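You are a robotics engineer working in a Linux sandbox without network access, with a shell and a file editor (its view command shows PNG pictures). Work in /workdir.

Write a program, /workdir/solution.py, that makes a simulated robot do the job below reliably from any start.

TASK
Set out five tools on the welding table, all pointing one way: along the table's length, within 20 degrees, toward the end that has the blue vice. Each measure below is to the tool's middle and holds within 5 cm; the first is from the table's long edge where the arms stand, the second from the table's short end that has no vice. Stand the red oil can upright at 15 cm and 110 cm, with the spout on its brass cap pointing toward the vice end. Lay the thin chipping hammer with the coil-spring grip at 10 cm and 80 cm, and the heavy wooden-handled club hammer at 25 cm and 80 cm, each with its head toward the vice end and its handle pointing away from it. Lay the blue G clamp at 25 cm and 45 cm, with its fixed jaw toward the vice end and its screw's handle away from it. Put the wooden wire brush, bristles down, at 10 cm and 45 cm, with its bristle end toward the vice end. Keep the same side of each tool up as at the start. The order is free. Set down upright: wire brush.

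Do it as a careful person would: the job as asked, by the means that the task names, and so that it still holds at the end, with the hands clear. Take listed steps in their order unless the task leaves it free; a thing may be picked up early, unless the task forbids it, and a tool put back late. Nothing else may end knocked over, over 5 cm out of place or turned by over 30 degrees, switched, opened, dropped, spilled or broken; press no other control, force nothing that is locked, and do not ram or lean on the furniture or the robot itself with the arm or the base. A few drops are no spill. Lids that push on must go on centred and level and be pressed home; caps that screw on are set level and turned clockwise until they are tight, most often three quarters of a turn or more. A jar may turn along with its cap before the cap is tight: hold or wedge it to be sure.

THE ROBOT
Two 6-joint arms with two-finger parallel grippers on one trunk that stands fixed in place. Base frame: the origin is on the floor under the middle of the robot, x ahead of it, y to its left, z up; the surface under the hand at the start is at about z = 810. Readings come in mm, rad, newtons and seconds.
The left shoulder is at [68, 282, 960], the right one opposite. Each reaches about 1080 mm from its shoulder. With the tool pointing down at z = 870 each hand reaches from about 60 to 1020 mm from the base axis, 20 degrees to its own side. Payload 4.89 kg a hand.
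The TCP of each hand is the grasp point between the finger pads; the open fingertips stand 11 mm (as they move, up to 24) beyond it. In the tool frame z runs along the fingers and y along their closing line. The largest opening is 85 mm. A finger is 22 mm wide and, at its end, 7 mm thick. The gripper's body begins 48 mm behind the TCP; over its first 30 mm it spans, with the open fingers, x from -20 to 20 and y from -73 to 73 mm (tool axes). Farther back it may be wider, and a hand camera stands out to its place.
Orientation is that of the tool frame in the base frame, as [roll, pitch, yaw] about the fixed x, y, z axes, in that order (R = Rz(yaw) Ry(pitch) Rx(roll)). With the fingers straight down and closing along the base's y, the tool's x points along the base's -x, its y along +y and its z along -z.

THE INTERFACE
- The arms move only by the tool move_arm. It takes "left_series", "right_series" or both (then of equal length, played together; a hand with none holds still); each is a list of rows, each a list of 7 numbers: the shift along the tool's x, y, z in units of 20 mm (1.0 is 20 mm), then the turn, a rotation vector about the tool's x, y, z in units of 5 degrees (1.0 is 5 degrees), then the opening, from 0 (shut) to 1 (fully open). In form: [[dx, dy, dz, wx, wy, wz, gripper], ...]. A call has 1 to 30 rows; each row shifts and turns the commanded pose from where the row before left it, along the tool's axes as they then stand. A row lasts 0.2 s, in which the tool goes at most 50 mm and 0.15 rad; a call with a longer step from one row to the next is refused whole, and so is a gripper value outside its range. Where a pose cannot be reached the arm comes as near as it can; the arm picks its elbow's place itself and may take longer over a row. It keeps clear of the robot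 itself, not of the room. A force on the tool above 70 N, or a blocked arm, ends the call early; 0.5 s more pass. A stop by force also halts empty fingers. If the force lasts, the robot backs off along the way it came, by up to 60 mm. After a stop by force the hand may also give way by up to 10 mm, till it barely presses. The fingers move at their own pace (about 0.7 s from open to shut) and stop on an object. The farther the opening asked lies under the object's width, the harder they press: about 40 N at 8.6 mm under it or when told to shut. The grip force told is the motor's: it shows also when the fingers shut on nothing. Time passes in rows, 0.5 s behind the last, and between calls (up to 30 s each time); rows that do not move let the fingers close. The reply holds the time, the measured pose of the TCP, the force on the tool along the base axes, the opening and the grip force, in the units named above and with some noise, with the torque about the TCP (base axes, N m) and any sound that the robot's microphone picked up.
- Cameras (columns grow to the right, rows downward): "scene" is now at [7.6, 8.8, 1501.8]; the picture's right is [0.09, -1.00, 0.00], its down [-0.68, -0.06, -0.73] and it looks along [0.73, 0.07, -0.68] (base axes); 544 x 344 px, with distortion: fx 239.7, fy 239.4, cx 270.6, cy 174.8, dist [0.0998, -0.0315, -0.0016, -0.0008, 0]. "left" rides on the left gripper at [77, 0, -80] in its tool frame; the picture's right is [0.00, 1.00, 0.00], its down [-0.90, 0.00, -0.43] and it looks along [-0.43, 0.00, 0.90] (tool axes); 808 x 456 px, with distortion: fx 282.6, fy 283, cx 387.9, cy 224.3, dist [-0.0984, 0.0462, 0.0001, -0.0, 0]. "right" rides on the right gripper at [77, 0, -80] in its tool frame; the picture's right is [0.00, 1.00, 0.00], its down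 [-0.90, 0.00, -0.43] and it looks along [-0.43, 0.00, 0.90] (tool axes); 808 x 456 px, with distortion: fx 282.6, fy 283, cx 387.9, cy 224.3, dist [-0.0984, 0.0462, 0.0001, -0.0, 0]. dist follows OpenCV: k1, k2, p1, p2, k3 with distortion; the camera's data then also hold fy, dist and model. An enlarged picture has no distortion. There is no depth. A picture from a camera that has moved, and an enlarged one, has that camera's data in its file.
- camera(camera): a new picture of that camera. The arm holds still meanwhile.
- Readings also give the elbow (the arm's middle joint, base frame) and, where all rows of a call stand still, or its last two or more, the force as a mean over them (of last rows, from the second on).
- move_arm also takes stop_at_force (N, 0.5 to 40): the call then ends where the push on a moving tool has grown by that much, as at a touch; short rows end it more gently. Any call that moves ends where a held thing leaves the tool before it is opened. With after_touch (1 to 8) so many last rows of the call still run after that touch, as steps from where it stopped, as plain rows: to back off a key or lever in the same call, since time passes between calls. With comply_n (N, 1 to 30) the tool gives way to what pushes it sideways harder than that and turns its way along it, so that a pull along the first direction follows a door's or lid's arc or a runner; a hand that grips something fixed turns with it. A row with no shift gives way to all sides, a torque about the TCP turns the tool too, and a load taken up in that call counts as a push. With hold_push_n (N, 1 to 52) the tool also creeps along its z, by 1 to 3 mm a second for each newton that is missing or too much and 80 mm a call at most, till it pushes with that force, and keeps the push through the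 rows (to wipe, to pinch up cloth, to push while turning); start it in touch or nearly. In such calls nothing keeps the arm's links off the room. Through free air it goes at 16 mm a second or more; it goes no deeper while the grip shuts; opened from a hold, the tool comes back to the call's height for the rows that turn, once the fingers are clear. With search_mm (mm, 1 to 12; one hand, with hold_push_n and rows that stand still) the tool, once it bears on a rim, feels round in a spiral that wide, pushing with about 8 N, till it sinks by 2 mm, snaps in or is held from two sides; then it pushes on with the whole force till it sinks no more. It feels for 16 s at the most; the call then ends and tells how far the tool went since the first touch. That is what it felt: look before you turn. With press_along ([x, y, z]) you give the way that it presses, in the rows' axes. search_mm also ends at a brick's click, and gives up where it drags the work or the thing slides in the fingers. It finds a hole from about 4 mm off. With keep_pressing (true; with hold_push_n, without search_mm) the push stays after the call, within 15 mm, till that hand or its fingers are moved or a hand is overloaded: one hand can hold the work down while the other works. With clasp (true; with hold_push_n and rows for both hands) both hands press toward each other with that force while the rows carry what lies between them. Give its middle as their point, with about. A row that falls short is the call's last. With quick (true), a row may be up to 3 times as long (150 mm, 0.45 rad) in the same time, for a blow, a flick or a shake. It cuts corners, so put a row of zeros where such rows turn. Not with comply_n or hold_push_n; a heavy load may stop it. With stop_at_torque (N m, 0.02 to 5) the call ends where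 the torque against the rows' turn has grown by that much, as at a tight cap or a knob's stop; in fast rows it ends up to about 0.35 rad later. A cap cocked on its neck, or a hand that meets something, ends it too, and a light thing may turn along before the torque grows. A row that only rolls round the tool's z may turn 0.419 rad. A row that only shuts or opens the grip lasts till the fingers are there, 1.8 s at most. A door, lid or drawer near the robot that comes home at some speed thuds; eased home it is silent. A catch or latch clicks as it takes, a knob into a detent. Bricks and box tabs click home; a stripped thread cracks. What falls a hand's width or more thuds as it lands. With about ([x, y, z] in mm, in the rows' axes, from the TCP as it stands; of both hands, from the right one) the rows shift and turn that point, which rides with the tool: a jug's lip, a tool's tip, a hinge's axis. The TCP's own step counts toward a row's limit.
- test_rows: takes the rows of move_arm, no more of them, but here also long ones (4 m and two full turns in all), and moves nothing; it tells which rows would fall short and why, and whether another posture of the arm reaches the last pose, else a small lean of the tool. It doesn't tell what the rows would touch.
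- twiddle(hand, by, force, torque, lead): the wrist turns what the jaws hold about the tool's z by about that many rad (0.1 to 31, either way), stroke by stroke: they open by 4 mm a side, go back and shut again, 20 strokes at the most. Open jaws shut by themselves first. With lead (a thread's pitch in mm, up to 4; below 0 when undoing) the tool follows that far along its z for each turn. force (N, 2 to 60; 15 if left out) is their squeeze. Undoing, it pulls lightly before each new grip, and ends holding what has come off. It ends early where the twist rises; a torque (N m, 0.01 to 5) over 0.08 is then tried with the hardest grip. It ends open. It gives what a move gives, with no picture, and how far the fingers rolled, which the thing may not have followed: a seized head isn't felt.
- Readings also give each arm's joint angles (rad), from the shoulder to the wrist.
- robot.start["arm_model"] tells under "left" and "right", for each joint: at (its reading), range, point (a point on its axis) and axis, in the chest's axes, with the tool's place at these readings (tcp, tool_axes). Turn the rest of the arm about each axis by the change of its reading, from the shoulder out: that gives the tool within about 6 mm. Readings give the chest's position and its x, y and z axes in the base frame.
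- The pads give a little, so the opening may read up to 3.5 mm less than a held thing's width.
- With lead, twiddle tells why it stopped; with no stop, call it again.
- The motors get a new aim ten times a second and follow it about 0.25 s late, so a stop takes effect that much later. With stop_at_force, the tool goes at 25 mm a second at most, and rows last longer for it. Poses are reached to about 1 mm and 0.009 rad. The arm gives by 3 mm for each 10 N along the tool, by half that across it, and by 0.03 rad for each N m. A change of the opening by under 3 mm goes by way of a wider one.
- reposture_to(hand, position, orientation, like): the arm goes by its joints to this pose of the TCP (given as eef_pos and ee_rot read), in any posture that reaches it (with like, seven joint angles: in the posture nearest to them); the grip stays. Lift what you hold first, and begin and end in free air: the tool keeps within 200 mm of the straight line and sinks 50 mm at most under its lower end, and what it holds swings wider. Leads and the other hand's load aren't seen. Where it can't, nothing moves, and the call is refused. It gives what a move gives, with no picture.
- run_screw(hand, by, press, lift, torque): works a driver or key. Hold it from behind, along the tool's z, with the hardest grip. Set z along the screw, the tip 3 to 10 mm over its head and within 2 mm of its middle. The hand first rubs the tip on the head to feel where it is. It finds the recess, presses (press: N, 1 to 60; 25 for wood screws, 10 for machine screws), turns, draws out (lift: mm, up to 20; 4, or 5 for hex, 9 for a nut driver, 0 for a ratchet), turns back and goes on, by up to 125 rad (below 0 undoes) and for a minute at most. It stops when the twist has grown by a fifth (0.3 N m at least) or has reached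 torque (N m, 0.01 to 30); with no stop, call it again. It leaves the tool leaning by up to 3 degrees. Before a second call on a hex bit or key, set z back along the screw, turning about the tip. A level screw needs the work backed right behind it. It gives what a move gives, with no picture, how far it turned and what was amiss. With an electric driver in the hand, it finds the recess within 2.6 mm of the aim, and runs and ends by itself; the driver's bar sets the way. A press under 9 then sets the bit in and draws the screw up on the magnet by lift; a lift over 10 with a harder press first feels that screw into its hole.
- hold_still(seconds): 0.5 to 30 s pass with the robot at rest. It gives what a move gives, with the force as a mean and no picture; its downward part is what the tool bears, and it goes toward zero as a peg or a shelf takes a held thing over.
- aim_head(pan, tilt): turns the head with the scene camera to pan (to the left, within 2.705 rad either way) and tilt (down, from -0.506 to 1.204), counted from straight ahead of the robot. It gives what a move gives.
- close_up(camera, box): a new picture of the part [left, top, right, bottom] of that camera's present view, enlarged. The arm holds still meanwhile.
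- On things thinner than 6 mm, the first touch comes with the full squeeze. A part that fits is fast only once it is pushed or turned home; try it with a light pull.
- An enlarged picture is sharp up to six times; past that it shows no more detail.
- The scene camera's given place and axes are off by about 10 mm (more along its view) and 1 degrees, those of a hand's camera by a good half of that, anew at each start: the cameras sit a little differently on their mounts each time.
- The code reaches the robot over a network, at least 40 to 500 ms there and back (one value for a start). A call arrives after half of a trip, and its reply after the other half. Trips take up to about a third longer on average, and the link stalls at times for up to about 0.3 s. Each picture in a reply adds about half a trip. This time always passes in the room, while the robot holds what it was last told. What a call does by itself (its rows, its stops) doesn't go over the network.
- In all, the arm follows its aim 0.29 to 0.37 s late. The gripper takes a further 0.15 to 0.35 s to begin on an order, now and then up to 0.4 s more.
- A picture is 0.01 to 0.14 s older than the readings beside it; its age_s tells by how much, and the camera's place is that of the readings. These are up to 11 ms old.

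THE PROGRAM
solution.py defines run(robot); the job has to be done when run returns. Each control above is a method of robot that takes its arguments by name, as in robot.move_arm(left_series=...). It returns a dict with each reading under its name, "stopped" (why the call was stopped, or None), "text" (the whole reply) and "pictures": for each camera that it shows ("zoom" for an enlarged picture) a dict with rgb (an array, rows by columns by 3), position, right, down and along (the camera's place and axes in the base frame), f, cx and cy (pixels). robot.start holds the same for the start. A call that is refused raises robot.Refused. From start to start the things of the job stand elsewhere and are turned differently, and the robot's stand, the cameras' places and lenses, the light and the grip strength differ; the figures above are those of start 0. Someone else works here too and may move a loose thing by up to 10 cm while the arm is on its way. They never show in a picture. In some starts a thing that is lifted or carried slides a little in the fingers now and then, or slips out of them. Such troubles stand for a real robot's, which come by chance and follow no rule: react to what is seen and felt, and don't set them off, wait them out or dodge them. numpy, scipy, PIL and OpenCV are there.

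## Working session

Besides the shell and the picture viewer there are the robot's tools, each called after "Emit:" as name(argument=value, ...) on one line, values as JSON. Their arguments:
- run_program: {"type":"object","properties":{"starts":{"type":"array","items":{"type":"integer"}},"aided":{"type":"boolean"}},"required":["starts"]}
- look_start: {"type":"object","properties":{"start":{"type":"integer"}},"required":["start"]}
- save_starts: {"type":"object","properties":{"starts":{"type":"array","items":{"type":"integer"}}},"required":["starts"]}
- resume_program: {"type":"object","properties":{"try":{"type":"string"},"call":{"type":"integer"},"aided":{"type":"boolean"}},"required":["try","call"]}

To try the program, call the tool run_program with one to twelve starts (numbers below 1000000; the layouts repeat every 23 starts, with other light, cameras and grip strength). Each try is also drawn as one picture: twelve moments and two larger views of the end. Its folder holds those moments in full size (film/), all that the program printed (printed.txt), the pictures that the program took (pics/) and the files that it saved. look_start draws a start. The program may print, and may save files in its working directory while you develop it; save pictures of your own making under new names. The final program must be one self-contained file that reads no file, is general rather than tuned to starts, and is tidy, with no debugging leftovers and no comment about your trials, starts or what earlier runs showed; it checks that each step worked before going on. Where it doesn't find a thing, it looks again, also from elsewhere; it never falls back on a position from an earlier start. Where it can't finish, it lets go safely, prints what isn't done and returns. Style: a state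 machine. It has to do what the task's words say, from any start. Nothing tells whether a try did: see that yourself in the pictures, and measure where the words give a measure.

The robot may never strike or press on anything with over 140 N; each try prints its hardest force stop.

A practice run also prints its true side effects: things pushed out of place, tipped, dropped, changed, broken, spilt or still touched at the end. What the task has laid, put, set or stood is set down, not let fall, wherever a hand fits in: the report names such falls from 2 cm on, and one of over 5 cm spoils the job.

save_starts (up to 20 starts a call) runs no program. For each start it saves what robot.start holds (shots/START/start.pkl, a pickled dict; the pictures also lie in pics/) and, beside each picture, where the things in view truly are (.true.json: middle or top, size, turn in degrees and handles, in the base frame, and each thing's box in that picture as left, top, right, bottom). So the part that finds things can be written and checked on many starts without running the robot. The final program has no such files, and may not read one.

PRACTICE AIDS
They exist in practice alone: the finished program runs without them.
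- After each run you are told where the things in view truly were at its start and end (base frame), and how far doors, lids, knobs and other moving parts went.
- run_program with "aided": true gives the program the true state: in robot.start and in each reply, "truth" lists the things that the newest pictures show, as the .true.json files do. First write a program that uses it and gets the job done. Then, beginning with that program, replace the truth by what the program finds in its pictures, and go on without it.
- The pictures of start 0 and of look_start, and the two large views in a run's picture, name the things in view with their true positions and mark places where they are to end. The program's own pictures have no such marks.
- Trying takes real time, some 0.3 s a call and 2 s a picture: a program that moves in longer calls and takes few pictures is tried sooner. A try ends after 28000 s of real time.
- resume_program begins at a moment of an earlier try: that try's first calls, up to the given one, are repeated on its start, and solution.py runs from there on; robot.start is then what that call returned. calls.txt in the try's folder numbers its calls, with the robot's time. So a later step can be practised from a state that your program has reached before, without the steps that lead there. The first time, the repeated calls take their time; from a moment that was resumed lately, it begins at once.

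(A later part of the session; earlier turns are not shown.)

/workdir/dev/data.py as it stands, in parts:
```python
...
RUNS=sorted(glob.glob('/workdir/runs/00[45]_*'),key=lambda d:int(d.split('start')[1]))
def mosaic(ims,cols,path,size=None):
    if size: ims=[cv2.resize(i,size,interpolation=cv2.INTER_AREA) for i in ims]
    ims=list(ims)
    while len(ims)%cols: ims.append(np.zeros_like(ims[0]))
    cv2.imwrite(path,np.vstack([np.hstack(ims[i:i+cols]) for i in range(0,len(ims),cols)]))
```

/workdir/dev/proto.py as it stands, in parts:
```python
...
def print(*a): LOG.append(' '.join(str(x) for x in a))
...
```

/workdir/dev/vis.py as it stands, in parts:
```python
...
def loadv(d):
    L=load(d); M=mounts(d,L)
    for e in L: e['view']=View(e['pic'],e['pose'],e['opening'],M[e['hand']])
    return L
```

View /workdir/dev/m0.png

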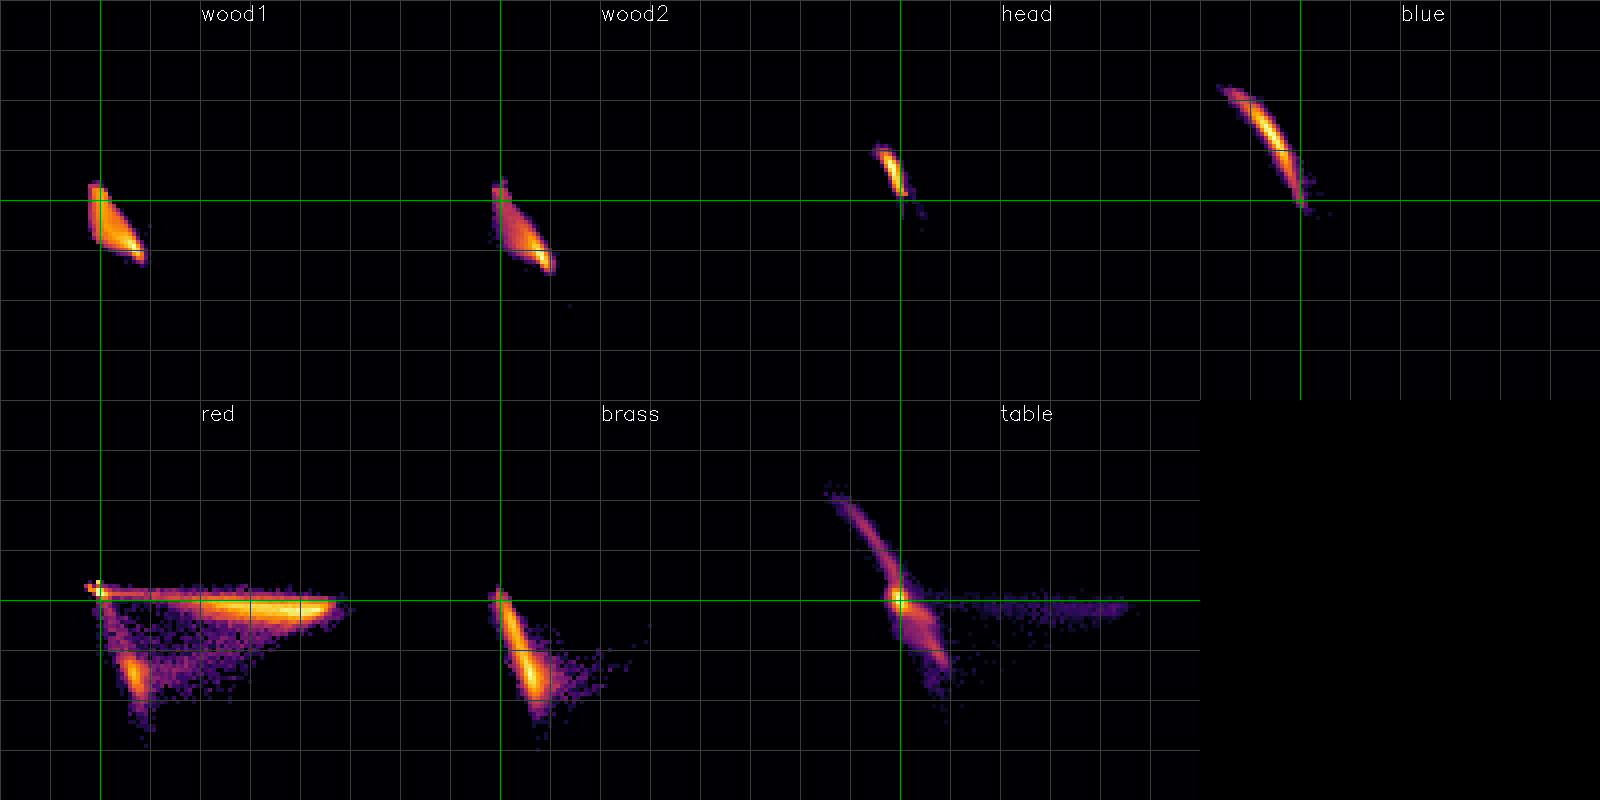

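```bash
cd /workdir && ls -la . src dev runs && cat src/a_base.py src/c_view.py
```

```text
.:
total 48
drwxr-xr-x  8 agent agent  4096 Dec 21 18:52 .
drwxr-xr-x 22 root  root   4096 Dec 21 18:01 ..
drwxr-xr-x  2 agent agent  4096 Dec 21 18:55 dev
drwxr-xr-x  2 agent agent  4096 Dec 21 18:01 pics
drwxr-xr-x 18 agent agent  4096 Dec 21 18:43 runs
drwxr-xr-x 22 agent agent  4096 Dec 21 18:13 shots
-rw-r--r--  1 agent agent 12381 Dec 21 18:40 solution.py
drwxr-xr-x  2 agent agent  4096 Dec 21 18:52 src
drwxr-xr-x  3 agent agent  4096 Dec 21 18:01 start0

dev:
total 2016
drwxr-xr-x 2 agent agent    4096 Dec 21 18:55 .
drwxr-xr-x 8 agent agent    4096 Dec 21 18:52 ..
-rw-r--r-- 1 agent agent     542 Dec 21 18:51 data.py
-rw-r--r-- 1 agent agent     694 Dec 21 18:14 dump.py
-rw-r--r-- 1 agent agent    2400 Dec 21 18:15 lib0.py
-rw-r--r-- 1 agent agent  152849 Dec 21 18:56 m0.png
-rw-r--r-- 1 agent agent 1843365 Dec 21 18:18 m1.png
-rw-r--r-- 1 agent agent    1805 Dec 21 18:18 meas.py
-rw-r--r-- 1 agent agent     496 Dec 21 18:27 mos.py
-rw-r--r-- 1 agent agent   12381 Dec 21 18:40 proto.py
-rw-r--r-- 1 agent agent     846 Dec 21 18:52 t_cal.py
-rw-r--r-- 1 agent agent    2126 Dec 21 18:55 t_col.py
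-rw-r--r-- 1 agent agent    2058 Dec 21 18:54 t_meas.py
-rw-r--r-- 1 agent agent     723 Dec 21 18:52 vis.py

runs:
total 72
drwxr-xr-x 18 agent agent 4096 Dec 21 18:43 .
drwxr-xr-x  8 agent agent 4096 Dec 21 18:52 ..
drwxr-xr-x  4 agent agent 4096 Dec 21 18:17 002_start0
drwxr-xr-x  4 agent agent 4096 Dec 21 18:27 003_start0
drwxr-xr-x  4 agent agent 4096 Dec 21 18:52 004_start0
drwxr-xr-x  4 agent agent 4096 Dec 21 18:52 004_start1
drwxr-xr-x  4 agent agent 4096 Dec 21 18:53 005_start10
drwxr-xr-x  4 agent agent 4096 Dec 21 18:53 005_start12
drwxr-xr-x  4 agent agent 4096 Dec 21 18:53 005_start13
drwxr-xr-x  4 agent agent 4096 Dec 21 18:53 005_start16
drwxr-xr-x  4 agent agent 4096 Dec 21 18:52 005_start2
drwxr-xr-x  4 agent agent 4096 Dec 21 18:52 005_start3
drwxr-xr-x  4 agent agent 4096 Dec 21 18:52 005_start4
drwxr-xr-x  4 agent agent 4096 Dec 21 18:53 005_start5
drwxr-xr-x  4 agent agent 4096 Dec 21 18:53 005_start6
drwxr-xr-x  4 agent agent 4096 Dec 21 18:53 005_start7
drwxr-xr-x  4 agent agent 4096 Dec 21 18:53 005_start8
drwxr-xr-x  4 agent agent 4096 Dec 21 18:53 005_start9

src:
total 20
drwxr-xr-x 2 agent agent 4096 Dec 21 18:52 .
drwxr-xr-x 8 agent agent 4096 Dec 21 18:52 ..
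-rw-r--r-- 1 agent agent 1771 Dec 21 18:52 a_base.py
-rw-r--r-- 1 agent agent 6296 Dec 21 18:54 c_view.py
import itertools
from dataclasses import dataclass

import cv2
import numpy as np
from scipy.optimize import least_squares
from scipy.spatial.transform import Rotation

rad = np.radians
TABLE_Z = 810.0
FINGERS_DOWN = np.diag([-1.0, 1.0, -1.0])


# ---------------------------------------------------------------- geometry
# Lengths are in mm. A place on the table is (x, y, direction) in the base frame.
# A hand pose is (x, y, z, heading, pitch, roll), the angles counted from "fingers down".

def wrap(angle):
    return (angle + np.pi) % (2 * np.pi) - np.pi


def put(place, points):
    """Carries points from a thing's own frame to the base frame; further columns stay."""
    points = np.array(points, float)
    c, s = np.cos(place[2]), np.sin(place[2])
    points[..., :2] = points[..., :2] @ np.array([[c, s], [-s, c]]) + place[:2]
    return points


def tool_axes(pose):
    return Rotation.from_euler("ZYX", pose[3:]).as_matrix() @ FINGERS_DOWN


def fingertip_reach(opening):
    """How far the fingertips stand beyond the TCP."""
    return np.interp(opening, [0, 21, 39, 59, 85], [24, 24, 22.7, 19, 11])


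class Grid:
    """A raster over the table: rows run along the base's x, columns along its y."""

    def __init__(self, x_range, y_range, cell):
        self.origin = np.array([x_range[0], y_range[0]], float)
        self.cell = cell
        self.shape = (int(np.ptp(x_range) / cell) + 1, int(np.ptp(y_range) / cell) + 1)

    def index(self, points):
        cells = np.rint((np.asarray(points)[..., :2] - self.origin) / self.cell).astype(int)
        return cells[..., 0].clip(0, self.shape[0] - 1), cells[..., 1].clip(0, self.shape[1] - 1)

    def point(self, row, column):
        return self.origin + self.cell * np.stack([row, column], -1)


# ---------------------------------------------------------------- pictures

class View:
    """A hand camera's picture. Points are given as (x, y, height over the table)."""

    def __init__(self, picture, hand_pose, opening, mount_error):
        self.rgb = np.ascontiguousarray(picture["rgb"])
        self.size = np.array(self.rgb.shape[1::-1])
        self.matrix = np.array([[picture["f"], 0, picture["cx"]],
                                [0, picture.get("fy", picture["f"]), picture["cy"]], [0, 0, 1]])
        self.distortion = np.array(picture.get("dist", np.zeros(5)), float)
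        self.given_eye = np.array(picture["position"]) - (0, 0, TABLE_Z)
        self.given_axes = np.column_stack([picture[k] for k in ("right", "down", "along")])
        self.hand_pose, self.opening = hand_pose, opening
        self.correct(mount_error)

    def camera(self, mount_error):
        """The camera's place and axes, given how far it sits off on its mount."""
        return (self.given_eye + self.given_axes @ mount_error[:3],
                self.given_axes @ Rotation.from_rotvec(mount_error[3:]).as_matrix())

    def correct(self, mount_error):
        self.eye, self.axes = self.camera(mount_error)
        self.open_view = self.mask_without_gripper()

    def project(self, points):
        seen = (np.asarray(points) - self.eye) @ self.axes
        depth = np.maximum(seen[..., 2], 1.0)
        x, y = (seen[..., 0] / depth).clip(-4, 4), (seen[..., 1] / depth).clip(-4, 4)
        k1, k2, p1, p2, k3 = self.distortion
        r2 = x * x + y * y
        gain = 1 + r2 * (k1 + r2 * (k2 + r2 * k3))
        bent = np.stack([x * gain + 2 * p1 * x * y + p2 * (r2 + 2 * x * x),
                         y * gain + 2 * p2 * x * y + p1 * (r2 + 2 * y * y)], -1)
        return (bent * self.matrix.diagonal()[:2] + self.matrix[:2, 2]).clip(-5000, 5000)

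    def mask_without_gripper(self):
        half, tip = self.opening / 2, fingertip_reach(self.opening)
        finger = [(x, y, z) for x in (-13, 13) for y in (half - 1.5, half + 12) for z in (tip + 1, -35)]
        links = [(x, y, z) for x in (-20, 20)
                 for y, z in ((half, tip - 46), (half + 26, tip - 46), (72, -66), (14, -66))]
        body = [(x, y, z) for x in (-20, 20) for y in (-45, 45) for z in (-55, -66)]
        axes, tcp = tool_axes(self.hand_pose), self.hand_pose[:3] - (0, 0, TABLE_Z)
        mask = np.ones(self.rgb.shape[:2], np.uint8)
        for part, side in itertools.product((finger, links, body), (1, -1)):
            corners = self.project(tcp + (np.array(part) * (1, side, 1)) @ axes.T)
            cv2.fillConvexPoly(mask, cv2.convexHull(corners.astype(np.int32)), 0)
        return mask

    def from_above(self, image, grid, height=0.0):
        """The image redrawn on a level plane, and where on that plane it shows anything."""
        to_plane = np.array([[0, grid.cell, grid.origin[0]], [grid.cell, 0, grid.origin[1]], [0, 0, height]])
        to_plane[:, 2] -= self.eye
        maps = cv2.initUndistortRectifyMap(self.matrix, self.distortion, np.linalg.inv(self.axes.T @ to_plane),
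                                           np.eye(3), grid.shape[::-1], cv2.CV_32FC1)
        return (cv2.remap(image, *maps, cv2.INTER_LINEAR, borderMode=cv2.BORDER_REPLICATE),
                cv2.remap(self.open_view, *maps, cv2.INTER_NEAREST) > 0)

    def log_grey(self):
        return np.log(cv2.cvtColor(self.rgb, cv2.COLOR_RGB2GRAY).astype(np.float32) + 15)


def blur(image, sigma):
    return cv2.GaussianBlur(image, (0, 0), sigma)


def shrink(mask, cells):
    return cv2.erode(mask.astype(np.uint8), np.ones((2 * cells + 1,) * 2, np.uint8), borderValue=0) > 0


def peak_offset(before, at, after):
    """Where a parabola through three neighbouring values peaks, from the middle one."""
    return 0.5 * (before - after) / np.minimum(before - 2 * at + after, -1e-9)


def calibrate(views):
    """The camera's error on its mount (shift, turn), from table marks seen in several views.

    Returns None where too few marks agree on it."""
    grid, patch, search = Grid((250, 1100), (-750, 850), 1.5), 9, 15
    plans = []
    for view in views:
        grey, shown = view.from_above(view.log_grey(), grid)
        plans.append((blur(grey, 0.8) - blur(grey, 4), shrink(shown, patch + search)))
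    pairs = []
    for i, j in itertools.combinations(range(len(views)), 2):
        (first, shown_first), (second, shown_second) = plans[i], plans[j]
        marks = cv2.goodFeaturesToTrack(first.clip(-0.1, 0.1), 120, 0.02, 14,
                                        mask=(shown_first & shown_second).astype(np.uint8))
        found = []
        for c, r in ([] if marks is None else marks[:, 0].astype(int)):
            wide = patch + search
            fit = cv2.matchTemplate(second[r - wide:r + wide + 1, c - wide:c + wide + 1],
                                    first[r - patch:r + patch + 1, c - patch:c + patch + 1], cv2.TM_CCOEFF_NORMED)
            a, b = np.unravel_index(fit.argmax(), fit.shape)
            if fit[a, b] > 0.7 and 0 < a < 2 * search and 0 < b < 2 * search:
                found.append((r, c, r + a - search + peak_offset(*fit[a - 1:a + 2, b]),
                              c + b - search + peak_offset(*fit[a, b - 1:b + 2])))
        if found:
            rays = [(np.column_stack([grid.point(*cells), np.zeros(len(found))]) - view.eye) @ view.axes
                    for view, cells in zip((views[i], views[j]), np.transpose(found).reshape(2, 2, -1))]
            pairs.append((i, j, *rays))
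    if len(pairs) < len(views):
        return None

    def gaps(mount_error):
        cameras = [view.camera(mount_error) for view in views]

        def on_table(k, rays):
            eye, axes = cameras[k]
            rays = rays @ axes.T
            return eye[:2] - rays[:, :2] * eye[2] / rays[:, 2:]
        return np.vstack([on_table(i, a) - on_table(j, b) for i, j, a, b in pairs])

    spread = np.array([6, 6, 6, 0.012, 0.012, 0.012])
    error = np.zeros(6)
    for scale in (5.0, 2.0, 0.7):
        error = least_squares(lambda e: np.append(gaps(e), e / spread), error,
                              x_scale=spread, loss="cauchy", f_scale=scale).x
    agreeing = np.linalg.norm(gaps(error), axis=1) < 2
    return error if agreeing.sum() > 100 else None
```

```bash
cd /workdir && cat dev/proto.py && cat dev/vis.py dev/data.py
```

```text
import numpy as np, pickle, cv2
from scipy.spatial.transform import Rotation as Rot
TZ=810.
LOG=[]
def print(*a): LOG.append(' '.join(str(x) for x in a))
DOWN=np.diag([-1.,1.,-1.])
rad=np.radians
def wrap(a): return (a+np.pi)%(2*np.pi)-np.pi
def Rof(q): return Rot.from_euler('ZYX',q[3:6]).as_matrix()@DOWN
def rot2(a): return np.array([[np.cos(a),-np.sin(a)],[np.sin(a),np.cos(a)]])
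def place(pose,P):
    P=np.array(P,float); Q=P.copy(); Q[...,:2]=P[...,:2]@rot2(pose[2]).T+pose[:2]; return Q
def box(x0,x1,y0,y1,z0,z1,s=10):
    X,Y=np.meshgrid(np.linspace(x0,x1,int((x1-x0)/s)+2),np.linspace(y0,y1,int((y1-y0)/s)+2))
    return np.stack([X.ravel(),Y.ravel(),0*X.ravel()+z0,0*X.ravel()+z1],1)
def solid(*b): return np.vstack([box(*x) for x in b])
TOOLS={
 'oil can':dict(goal=(150,1100),solid=solid((-66,12,-39,39,0,135),(-93,-66,-7,7,15,130),(-20,93,-5,5,140,186)),grasp=(-30,0,118,0,rad(18)),open=75,width=40,weight=3.5,hands=['right','left']),
 'chipping hammer':dict(goal=(100,800),solid=solid((-125,-12,-12,12,0,25),(-12,100,-5,5,5,17),(100,125,-72,72,0,22)),grasp=(9,0,27,0,0),open=45,width=10,weight=4,hands=['right','left']),
 'club hammer':dict(goal=(250,800),solid=solid((-130,90,-16,16,4,32),(90,130,-47,47,0,40)),grasp=(76,0,27,0,0),open=55,width=26,weight=11,hands=['left','right']),
 'g clamp':dict(goal=(250,450),solid=solid((-50,97,27,49,0,27),(-50,-28,-35,27,0,27),(75,97,-35,27,0,27),(-97,28,-30,-14,5,20),(-97,-88,-49,15,5,20)),grasp=(8,38,27,0,0),open=50,width=22,weight=5,hands=['left','right']),
 'wire brush':dict(goal=(100,450),solid=solid((-133,133,-15,15,0,40)),grasp=(35,0,42,0,0),open=60,width=30,weight=1.2,hands=['left','right']),
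}
HAND=solid((-20,20,-73,73,45,0),(-38,38,-40,40,78,0),(-100,-40,-25,25,55,0))
class Bot:
    def __init__(s,robot):
        s.r=robot; s.last=robot.start; s.grip={'left':1.,'right':1.}; s.truth={}; s.pics=[]; s.held=None; s.head={'left':0.,'right':0.}
        s.note(robot.start,'start')
    def note(s,rep,tag):
        if 'left_eef_pos' in rep: s.last=rep
        for t in rep.get('truth',[]) or []:
            o=s.truth.get(t['name'])
            if o and t['name'] not in (s.held,'square offcut') and 'centre' in t and np.linalg.norm(np.subtract(o['centre'],t['centre']))>6:
                print('  !! MOVED',t['name'],o['centre'],o.get('yaw'),'->',t['centre'],t.get('yaw'),t.get('tilt'),'t',s.last['time'],tag,s.last['left_eef_pos'],s.last['right_eef_pos'])
            s.truth[t['name']]=t
        return rep
    def pose(s,h):
        e=Rot.from_matrix(Rot.from_euler('xyz',s.last[h+'_ee_rot']).as_matrix()@DOWN).as_euler('ZYX')
        e[0]=s.head[h]+wrap(e[0]-s.head[h]); s.head[h]=e[0]
        return np.array([*s.last[h+'_eef_pos'],*e])
    def rows(s,h,path,step,turn):
        q0=s.pose(h); Q=[]
        for q in path:
            q=np.array(list(q)+[0]*(6-len(q)),float)
            n=int(max(1,np.ceil(np.linalg.norm((q-q0)[:3])/step),np.ceil(np.linalg.norm((q-q0)[3:])/turn)))
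            Q+=[q0+(q-q0)*i/n for i in range(1,n+1)]; q0=q
        q0=s.pose(h); rows=[]
        for q in Q:
            R=Rof(q0); rows.append([float(v) for v in (*(R.T@(q-q0)[:3]/20),*(Rot.from_matrix(R.T@Rof(q)).as_rotvec()/rad(5)),s.grip[h])]); q0=q
        return rows,Q
    def reach(s,h,path):
        rows,_=s.rows(h,path,400,1.)
        r=s.r.test_rows(**{h+'_series':rows[:30]})
        if 'every row' not in r['text']: print('    unreachable',h,r['text'][:150])
        return 'every row' in r['text']
    def go(s,h,path,step=45,turn=.14,grip=None,rest=0,**kw):
        if grip is not None: s.grip[h]=grip/85
        rows,Q=s.rows(h,path,step,turn); rows+=[[0,0,0,0,0,0,s.grip[h]]]*rest; Q+=[Q[-1] if Q else s.pose(h)]*rest
        for i in range(0,len(rows),30):
            rep=s.note(s.r.move_arm(**{h+'_series':rows[i:i+30]},**kw),'go')
            s.head[h]=Q[min(i+29,len(Q)-1)][3]
            if rep['stopped']:
                if 'as much as was asked' not in rep['stopped']: print('    stopped',rep['stopped'])
                return rep['stopped']
    def cam(s,h,tag):
        r=s.note(s.r.camera(camera=h),'cam'); p=dict(r['pictures'][h]); p['rgb']=cv2.imencode('.png',p['rgb'])[1]
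        s.pics.append(dict(tag=tag,hand=h,pic=p,pose=s.pose(h),opening=s.last[h+'_opening'],truth=dict(s.truth),seen=[t['name'] for t in r['truth']],held=s.held))
    def tool(s,n):
        t=s.truth[n]; return np.array([*t['centre'][:2],wrap(rad(t['yaw']+(180 if n=='oil can' else 0)))])
SURVEY={'left':[(470,480,1190,0),(470,250,1190,0),(640,130,1170,rad(70)),(760,200,1170,0),(760,330,1170,0),(760,470,1170,0),(620,560,1170,rad(-70))],
        'right':[(470,-380,1190,0),(470,-130,1190,0),(640,-30,1170,rad(-70)),(760,-80,1170,0),(760,-210,1170,0),(740,-340,1170,0),(600,-480,1170,rad(70))]}
PARK={'left':(440,600,1150,0),'right':(440,-600,1150,0)}
CELL=5.;X0,Y0=100.,-900.
def stamp(H,P):
    i=((P[:,0]-X0)/CELL).astype(int).clip(0,H.shape[0]-1); j=((P[:,1]-Y0)/CELL).astype(int).clip(0,H.shape[1]-1); np.maximum.at(H,(i,j),P[:,3])
def look(H,P): return H[((P[...,0]-X0)/CELL).astype(int).clip(0,H.shape[0]-1),((P[...,1]-Y0)/CELL).astype(int).clip(0,H.shape[1]-1)]
def run(robot):
    b=Bot(robot)
    try: main(b)
    finally: pickle.dump(b.pics,open('pics.pkl','wb')); open('log.txt','w').write('\n'.join(LOG)+'\n')
def main(b):
    for h in ('right','left'):
        q=b.pose(h); b.go(h,[(*q[:2],1150,0),PARK[h]])
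    for h in ('right','left'):
        for q in SURVEY[h]: b.go(h,[q],rest=1); b.cam(h,'survey')
        b.go(h,[PARK[h]])
    c=b.truth['welding table']['top']; ex,ey=c[0]-400,c[1]+920
    static=np.zeros((260,380),np.float32)
    for u0,u1,v0,v1,z in [(369,569,990,1030,40),(405,455,890,1020,75),(420,440,920,945,170),(570,610,246,1150,40),(590,700,905,955,170),(590,700,535,585,170),(480,500,640,660,53),(300,400,1170,1600,40),(85,215,75,205,10),(100,140,1330,1510,40)]:
        stamp(static,box(ex+u0,ex+u1,ey-v1,ey-v0,0,z,4))
    def heights(skip,margin):
        H=static.copy()
        for n,T in TOOLS.items():
            if n!=skip: stamp(H,place(b.tool(n),T['solid']))
        k=int(margin/CELL)*2+1
        return cv2.dilate(H,cv2.getStructuringElement(cv2.MORPH_ELLIPSE,(k,k)))
    goal={n:np.array([ex+T['goal'][0],ey-T['goal'][1],-np.pi/2]) for n,T in TOOLS.items()}
    def done(n):
        p=b.tool(n); return np.abs(p[:2]-goal[n][:2]).max()<25 and abs(wrap(p[2]-goal[n][2]))<rad(10)
    def body(n,flip):
        T=TOOLS[n]; g=T['grasp']; Hd=place((g[0],g[1],g[3]+flip*np.pi),HAND); Hd[:,2]+=g[2]
        return np.vstack([T['solid'],Hd])
    def free(n,pose,margin=15):
        B=place(pose,TOOLS[n]['solid']); return (look(heights(n,margin),B)<=B[:,2]).all()
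    def hand_pose(n,pose,flip,up=0):
        g=TOOLS[n]['grasp']; p=place(pose,g[:3])
        return np.array([p[0],p[1],TZ+g[2]+up,pose[2]+g[3]+flip*np.pi,-g[4]*(-1)**flip,0])
    def carry_path(n,a,z,flip):
        H=heights(n,20); B=body(n,flip); best=None; t=np.linspace(0,1,13)[:,None]
        for dx in np.arange(50,451,80):
            for fy in (-.3,0,.5,1,1.3):
                for fa in (0,.5,1):
                    v=np.array([ex+dx,a[1]+fy*(z[1]-a[1]),a[2]+fa*(z[2]-a[2])])
                    P=np.vstack([a+(v-a)*t,(v+(z-v)*t)[1:]])
                    need=np.array([(look(H,place(p,B))-B[:,2]).max() for p in P]).clip(0)
                    cost=need[3:].max()+need.mean()+.05*(np.linalg.norm((v-a)[:2])+np.linalg.norm((v-z)[:2]))
                    if best is None or cost<best[0]: best=cost,v,need
        return best[1],min(best[2].max(),200)+25
    def transfer(n,dest):
        T=TOOLS[n]; a=b.tool(n); opts=[]
        for k,h in enumerate(T['hands']):
            for flip in (0,1):
                aa=a.copy(); aa[2]+=wrap(a[2]+T['grasp'][3]+flip*np.pi)-(a[2]+T['grasp'][3]+flip*np.pi)
                for w in (-1,0,1):
                    zz=dest.copy(); zz[2]=aa[2]+wrap(dest[2]-aa[2])+2*np.pi*w
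                    h0,h1=hand_pose(n,aa,flip)[3],hand_pose(n,zz,flip)[3]
                    if abs(h1)<rad(170): opts.append((k*1.+abs(h0)+.3*abs(h1)+.3*abs(h1-h0),h,flip,aa,zz))
        for _,h,flip,a,z in sorted(opts,key=lambda o:o[0]):
            via,lift=carry_path(n,a,z,flip)
            o='left' if h=='right' else 'right'
            q=b.pose(o)
            if np.linalg.norm(q[:3]-PARK[o][:3])>20: b.go(o,[(*q[:2],max(q[2],1060),q[3]),PARK[o]])
            for hov in (100,70):
                if b.reach(h,[hand_pose(n,a,flip,hov),hand_pose(n,a,flip),hand_pose(n,a,flip,lift),hand_pose(n,via,flip,lift),hand_pose(n,z,flip,lift),hand_pose(n,z,flip)]): break
            else: continue
            break
        else: print('no plan',n); return
        print(n,'from',np.round(a[:2]),round(np.degrees(a[2])),'to',np.round(z[:2]),h,flip,'lift',lift,'t',b.last['time'])
        hv=hand_pose(n,a,flip,hov); q=b.pose(h)
        top=max(1060,hv[2]); pre=hv.copy(); pre[2]=top; 
        d=pre[:2]-(60,420 if h=='left' else -420); L=np.linalg.norm(d); pre[:2]-=d/L*max(0,L-720)
        b.go(h,[(*q[:2],q[2]),] and [pre],rest=1,grip=85); b.cam(h,'pre '+n)
        if np.linalg.norm(b.tool(n)[:2]-a[:2])>8: return
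        b.go(h,[hv],rest=1); b.cam(h,'hover '+n)
        if np.linalg.norm(b.tool(n)[:2]-a[:2])>8: return
        b.go(h,[hand_pose(n,a,flip,45)],grip=T['open'],rest=1); b.cam(h,'low '+n)
        if np.linalg.norm(b.tool(n)[:2]-a[:2])>8: b.go(h,[hv]); return
        st=b.go(h,[hand_pose(n,a,flip)],step=5,stop_at_force=8)
        if st: print('   touch in descent',b.pose(h)); b.go(h,[hv]); return
        b.cam(h,'down '+n)
        if np.linalg.norm(b.tool(n)[:2]-a[:2])>8: b.go(h,[hv]); return
        b.held=n
        b.go(h,[],grip=0,rest=1)
        print('    shut',b.last[h+'_opening'],b.last[h+'_grasp_force'])
        def rel(tag):
            t=b.truth[n]; q=b.pose(h); d=np.subtract(t['centre'],q[:3]); print('    ',tag,'t',b.last['time'],'tcp',np.round(q[:3]),'rel',np.round([*(rot2(-q[3])@d[:2]),d[2]]),round(np.degrees(wrap(rad(t['yaw'])-q[3]))),'tilt',t['tilt'],'open',b.last[h+'_opening'],'Fz',b.last[h+'_ft_force'][2],t['centre'])
        rel('gripped')
        st=b.go(h,[hand_pose(n,a,flip,lift)],step=15); rel('lifted')
        if not st and abs(b.last[h+'_opening']-T['width'])<6: st=b.go(h,[hand_pose(n,via,flip,lift),hand_pose(n,z,flip,lift)],step=25,turn=.1); rel('carried')
        if not st and abs(b.last[h+'_opening']-T['width'])<6:
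            b.cam(h,'held '+n)
            st=b.go(h,[hand_pose(n,z,flip,20)],step=15)
        if st or abs(b.last[h+'_opening']-T['width'])>=6:
            print('  !! LOST',n,st); b.go(h,[],rest=4); rel('lost'); b.go(h,[],grip=T['open'],rest=1); rel('opened'); b.held=None; q=b.pose(h); q[2]+=60; b.go(h,[q]); b.cam(h,'lost '+n); return
        st=b.go(h,[hand_pose(n,z,flip,-10)],step=4,stop_at_force=max(2.5,T['weight']*.8)); rel('set')
        b.go(h,[],grip=T['open'],rest=1); b.held=None
        b.go(h,[hand_pose(n,z,flip,100)],step=25); b.go(h,[],grip=85,rest=1); b.cam(h,'after '+n)
        q=b.pose(h); q[2]=max(q[2],1060); b.go(h,[q])
    for it in range(16):
        todo=[n for n in TOOLS if not done(n) and b.truth[n]['tilt']<20]
        if not todo: break
        ready=[n for n in todo if free(n,goal[n])]
        if ready: transfer(ready[0],goal[ready[0]]); continue
        print('deadlock',todo); best=None
        for n in todo:
            others=np.zeros_like(static)
            for m in todo:
                if m!=n: stamp(others,place(goal[m],TOOLS[m]['solid']))
            others=cv2.dilate(others,np.ones((11,11)))
            if not look(others,place(b.tool(n),TOOLS[n]['solid'])).any(): continue
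            H=np.maximum(heights(n,30),others)
            for u in range(100,450,25):
                for v in range(250,1200,25):
                    for an in (-np.pi/2,b.tool(n)[2]):
                        p=np.array([ex+u,ey-v,an])
                        if not look(H,place(p,TOOLS[n]['solid'])).any():
                            cst=np.linalg.norm(p[:2]-b.tool(n)[:2])
                            if best is None or cst<best[0]: best=cst,n,p
        transfer(best[1],best[2])
    for h in ('right','left'):
        q=b.pose(h); b.go(h,[(*q[:2],max(q[2],1060),q[3]),SURVEY[h][1]],rest=1); b.cam(h,'final'); b.go(h,[PARK[h]])
    print('END',{n:(np.round(b.tool(n)[:2]-goal[n][:2]).tolist(),round(np.degrees(wrap(b.tool(n)[2]-goal[n][2]))),b.truth[n]['tilt']) for n in TOOLS})
import glob,sys,pickle,os,time
sys.path.insert(0,'/workdir/dev')
from data import *
for f in sorted(glob.glob('/workdir/src/*.py')): exec(compile(open(f).read(),f,'exec'))
def tplace(e,n):
    t=e['truth'][n]; return np.array([*t['centre'][:2],wrap(rad(t['yaw']+(180 if n=='oil can' else 0)))])
def mounts(d,L):
    f=d+'/mounts.pkl'
    if not os.path.exists(f):
        M={h:calibrate([View(e['pic'],e['pose'],e['opening'],np.zeros(6)) for e in L if e['tag']=='survey' and e['hand']==h]) for h in ('left','right')}
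        pickle.dump(M,open(f,'wb'))
    return pickle.load(open(f,'rb'))
def loadv(d):
    L=load(d); M=mounts(d,L)
    for e in L: e['view']=View(e['pic'],e['pose'],e['opening'],M[e['hand']])
    return L
import pickle,glob,cv2,numpy as np
def load(d):
    L=pickle.load(open(d+'/pics.pkl','rb'))
    for e in L: e['pic']['rgb']=cv2.imdecode(e['pic']['rgb'],1)
    return L
RUNS=sorted(glob.glob('/workdir/runs/00[45]_*'),key=lambda d:int(d.split('start')[1]))
def mosaic(ims,cols,path,size=None):
    if size: ims=[cv2.resize(i,size,interpolation=cv2.INTER_AREA) for i in ims]
    ims=list(ims)
    while len(ims)%cols: ims.append(np.zeros_like(ims[0]))
    cv2.imwrite(path,np.vstack([np.hstack(ims[i:i+cols]) for i in range(0,len(ims),cols)]))
```

```bash
cd /workdir && cat > dev/t_v.py <<'E'
import sys; sys.path.insert(0,'/workdir/dev')
from vis import *
d=RUNS[int(sys.argv[1])]; L=loadv(d); print(d,[ (i,e['tag']) for i,e in enumerate(L)])
S=[e for e in L if e['tag']=='survey']
mosaic([e['pic']['rgb'][...,::-1] for e in S[:12]],3,'dev/m0.png',(606,342))
E
python dev/t_v.py 3
```

```text
/workdir/runs/005_start3 [(0, 'survey'), (1, 'survey'), (2, 'survey'), (3, 'survey'), (4, 'survey'), (5, 'survey'), (6, 'survey'), (7, 'survey'), (8, 'survey'), (9, 'survey'), (10, 'survey'), (11, 'survey'), (12, 'survey'), (13, 'survey'), (14, 'pre oil can'), (15, 'hover oil can'), (16, 'low oil can'), (17, 'down oil can'), (18, 'held oil can'), (19, 'after oil can'), (20, 'pre chipping hammer'), (21, 'hover chipping hammer'), (22, 'low chipping hammer'), (23, 'down chipping hammer'), (24, 'held chipping hammer'), (25, 'after chipping hammer'), (26, 'pre club hammer'), (27, 'hover club hammer'), (28, 'low club hammer'), (29, 'down club hammer'), (30, 'held club hammer'), (31, 'after club hammer'),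 (32, 'pre g clamp'), (33, 'hover g clamp'), (34, 'low g clamp'), (35, 'down g clamp'), (36, 'held g clamp'), (37, 'after g clamp'), (38, 'pre wire brush'), (39, 'hover wire brush'), (40, 'low wire brush'), (41, 'down wire brush'), (42, 'held wire brush'), (43, 'after wire brush'), (44, 'final'), (45, 'final')]
```

View /workdir/dev/m0.png

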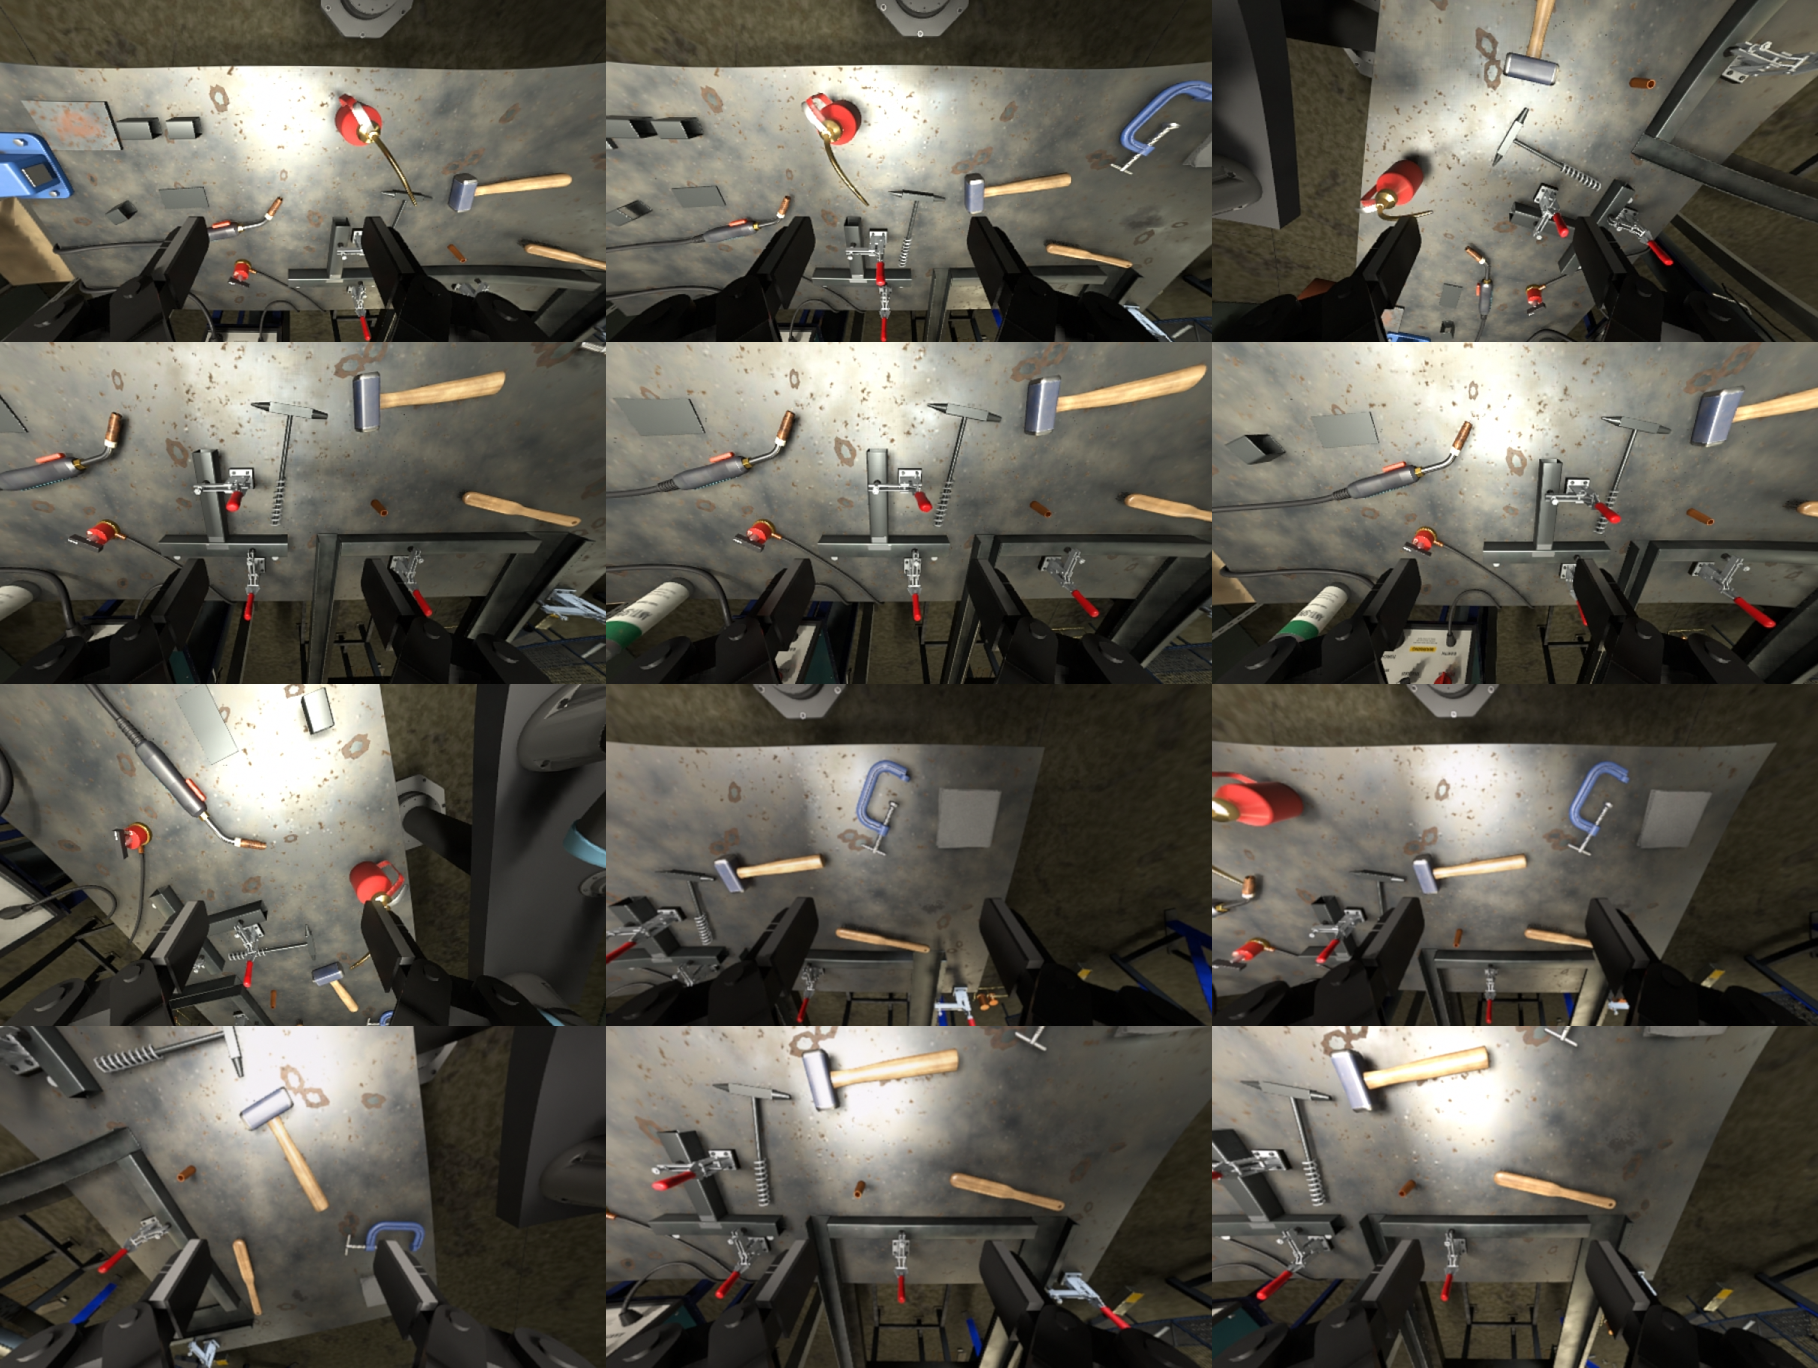

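```bash
cd /workdir && cat > dev/t_v.py <<'E'
import sys; sys.path.insert(0,'/workdir/dev')
from vis import *
d=RUNS[int(sys.argv[1])]; L=loadv(d)
S=[e for e in L if e['tag'].split()[0] in('hover','low','down','held')]
mosaic([e['pic']['rgb'][...,::-1] for e in S[:20]],4,'dev/m0.png',(484,273))
E
python dev/t_v.py 3
```

```text
(no output)
```

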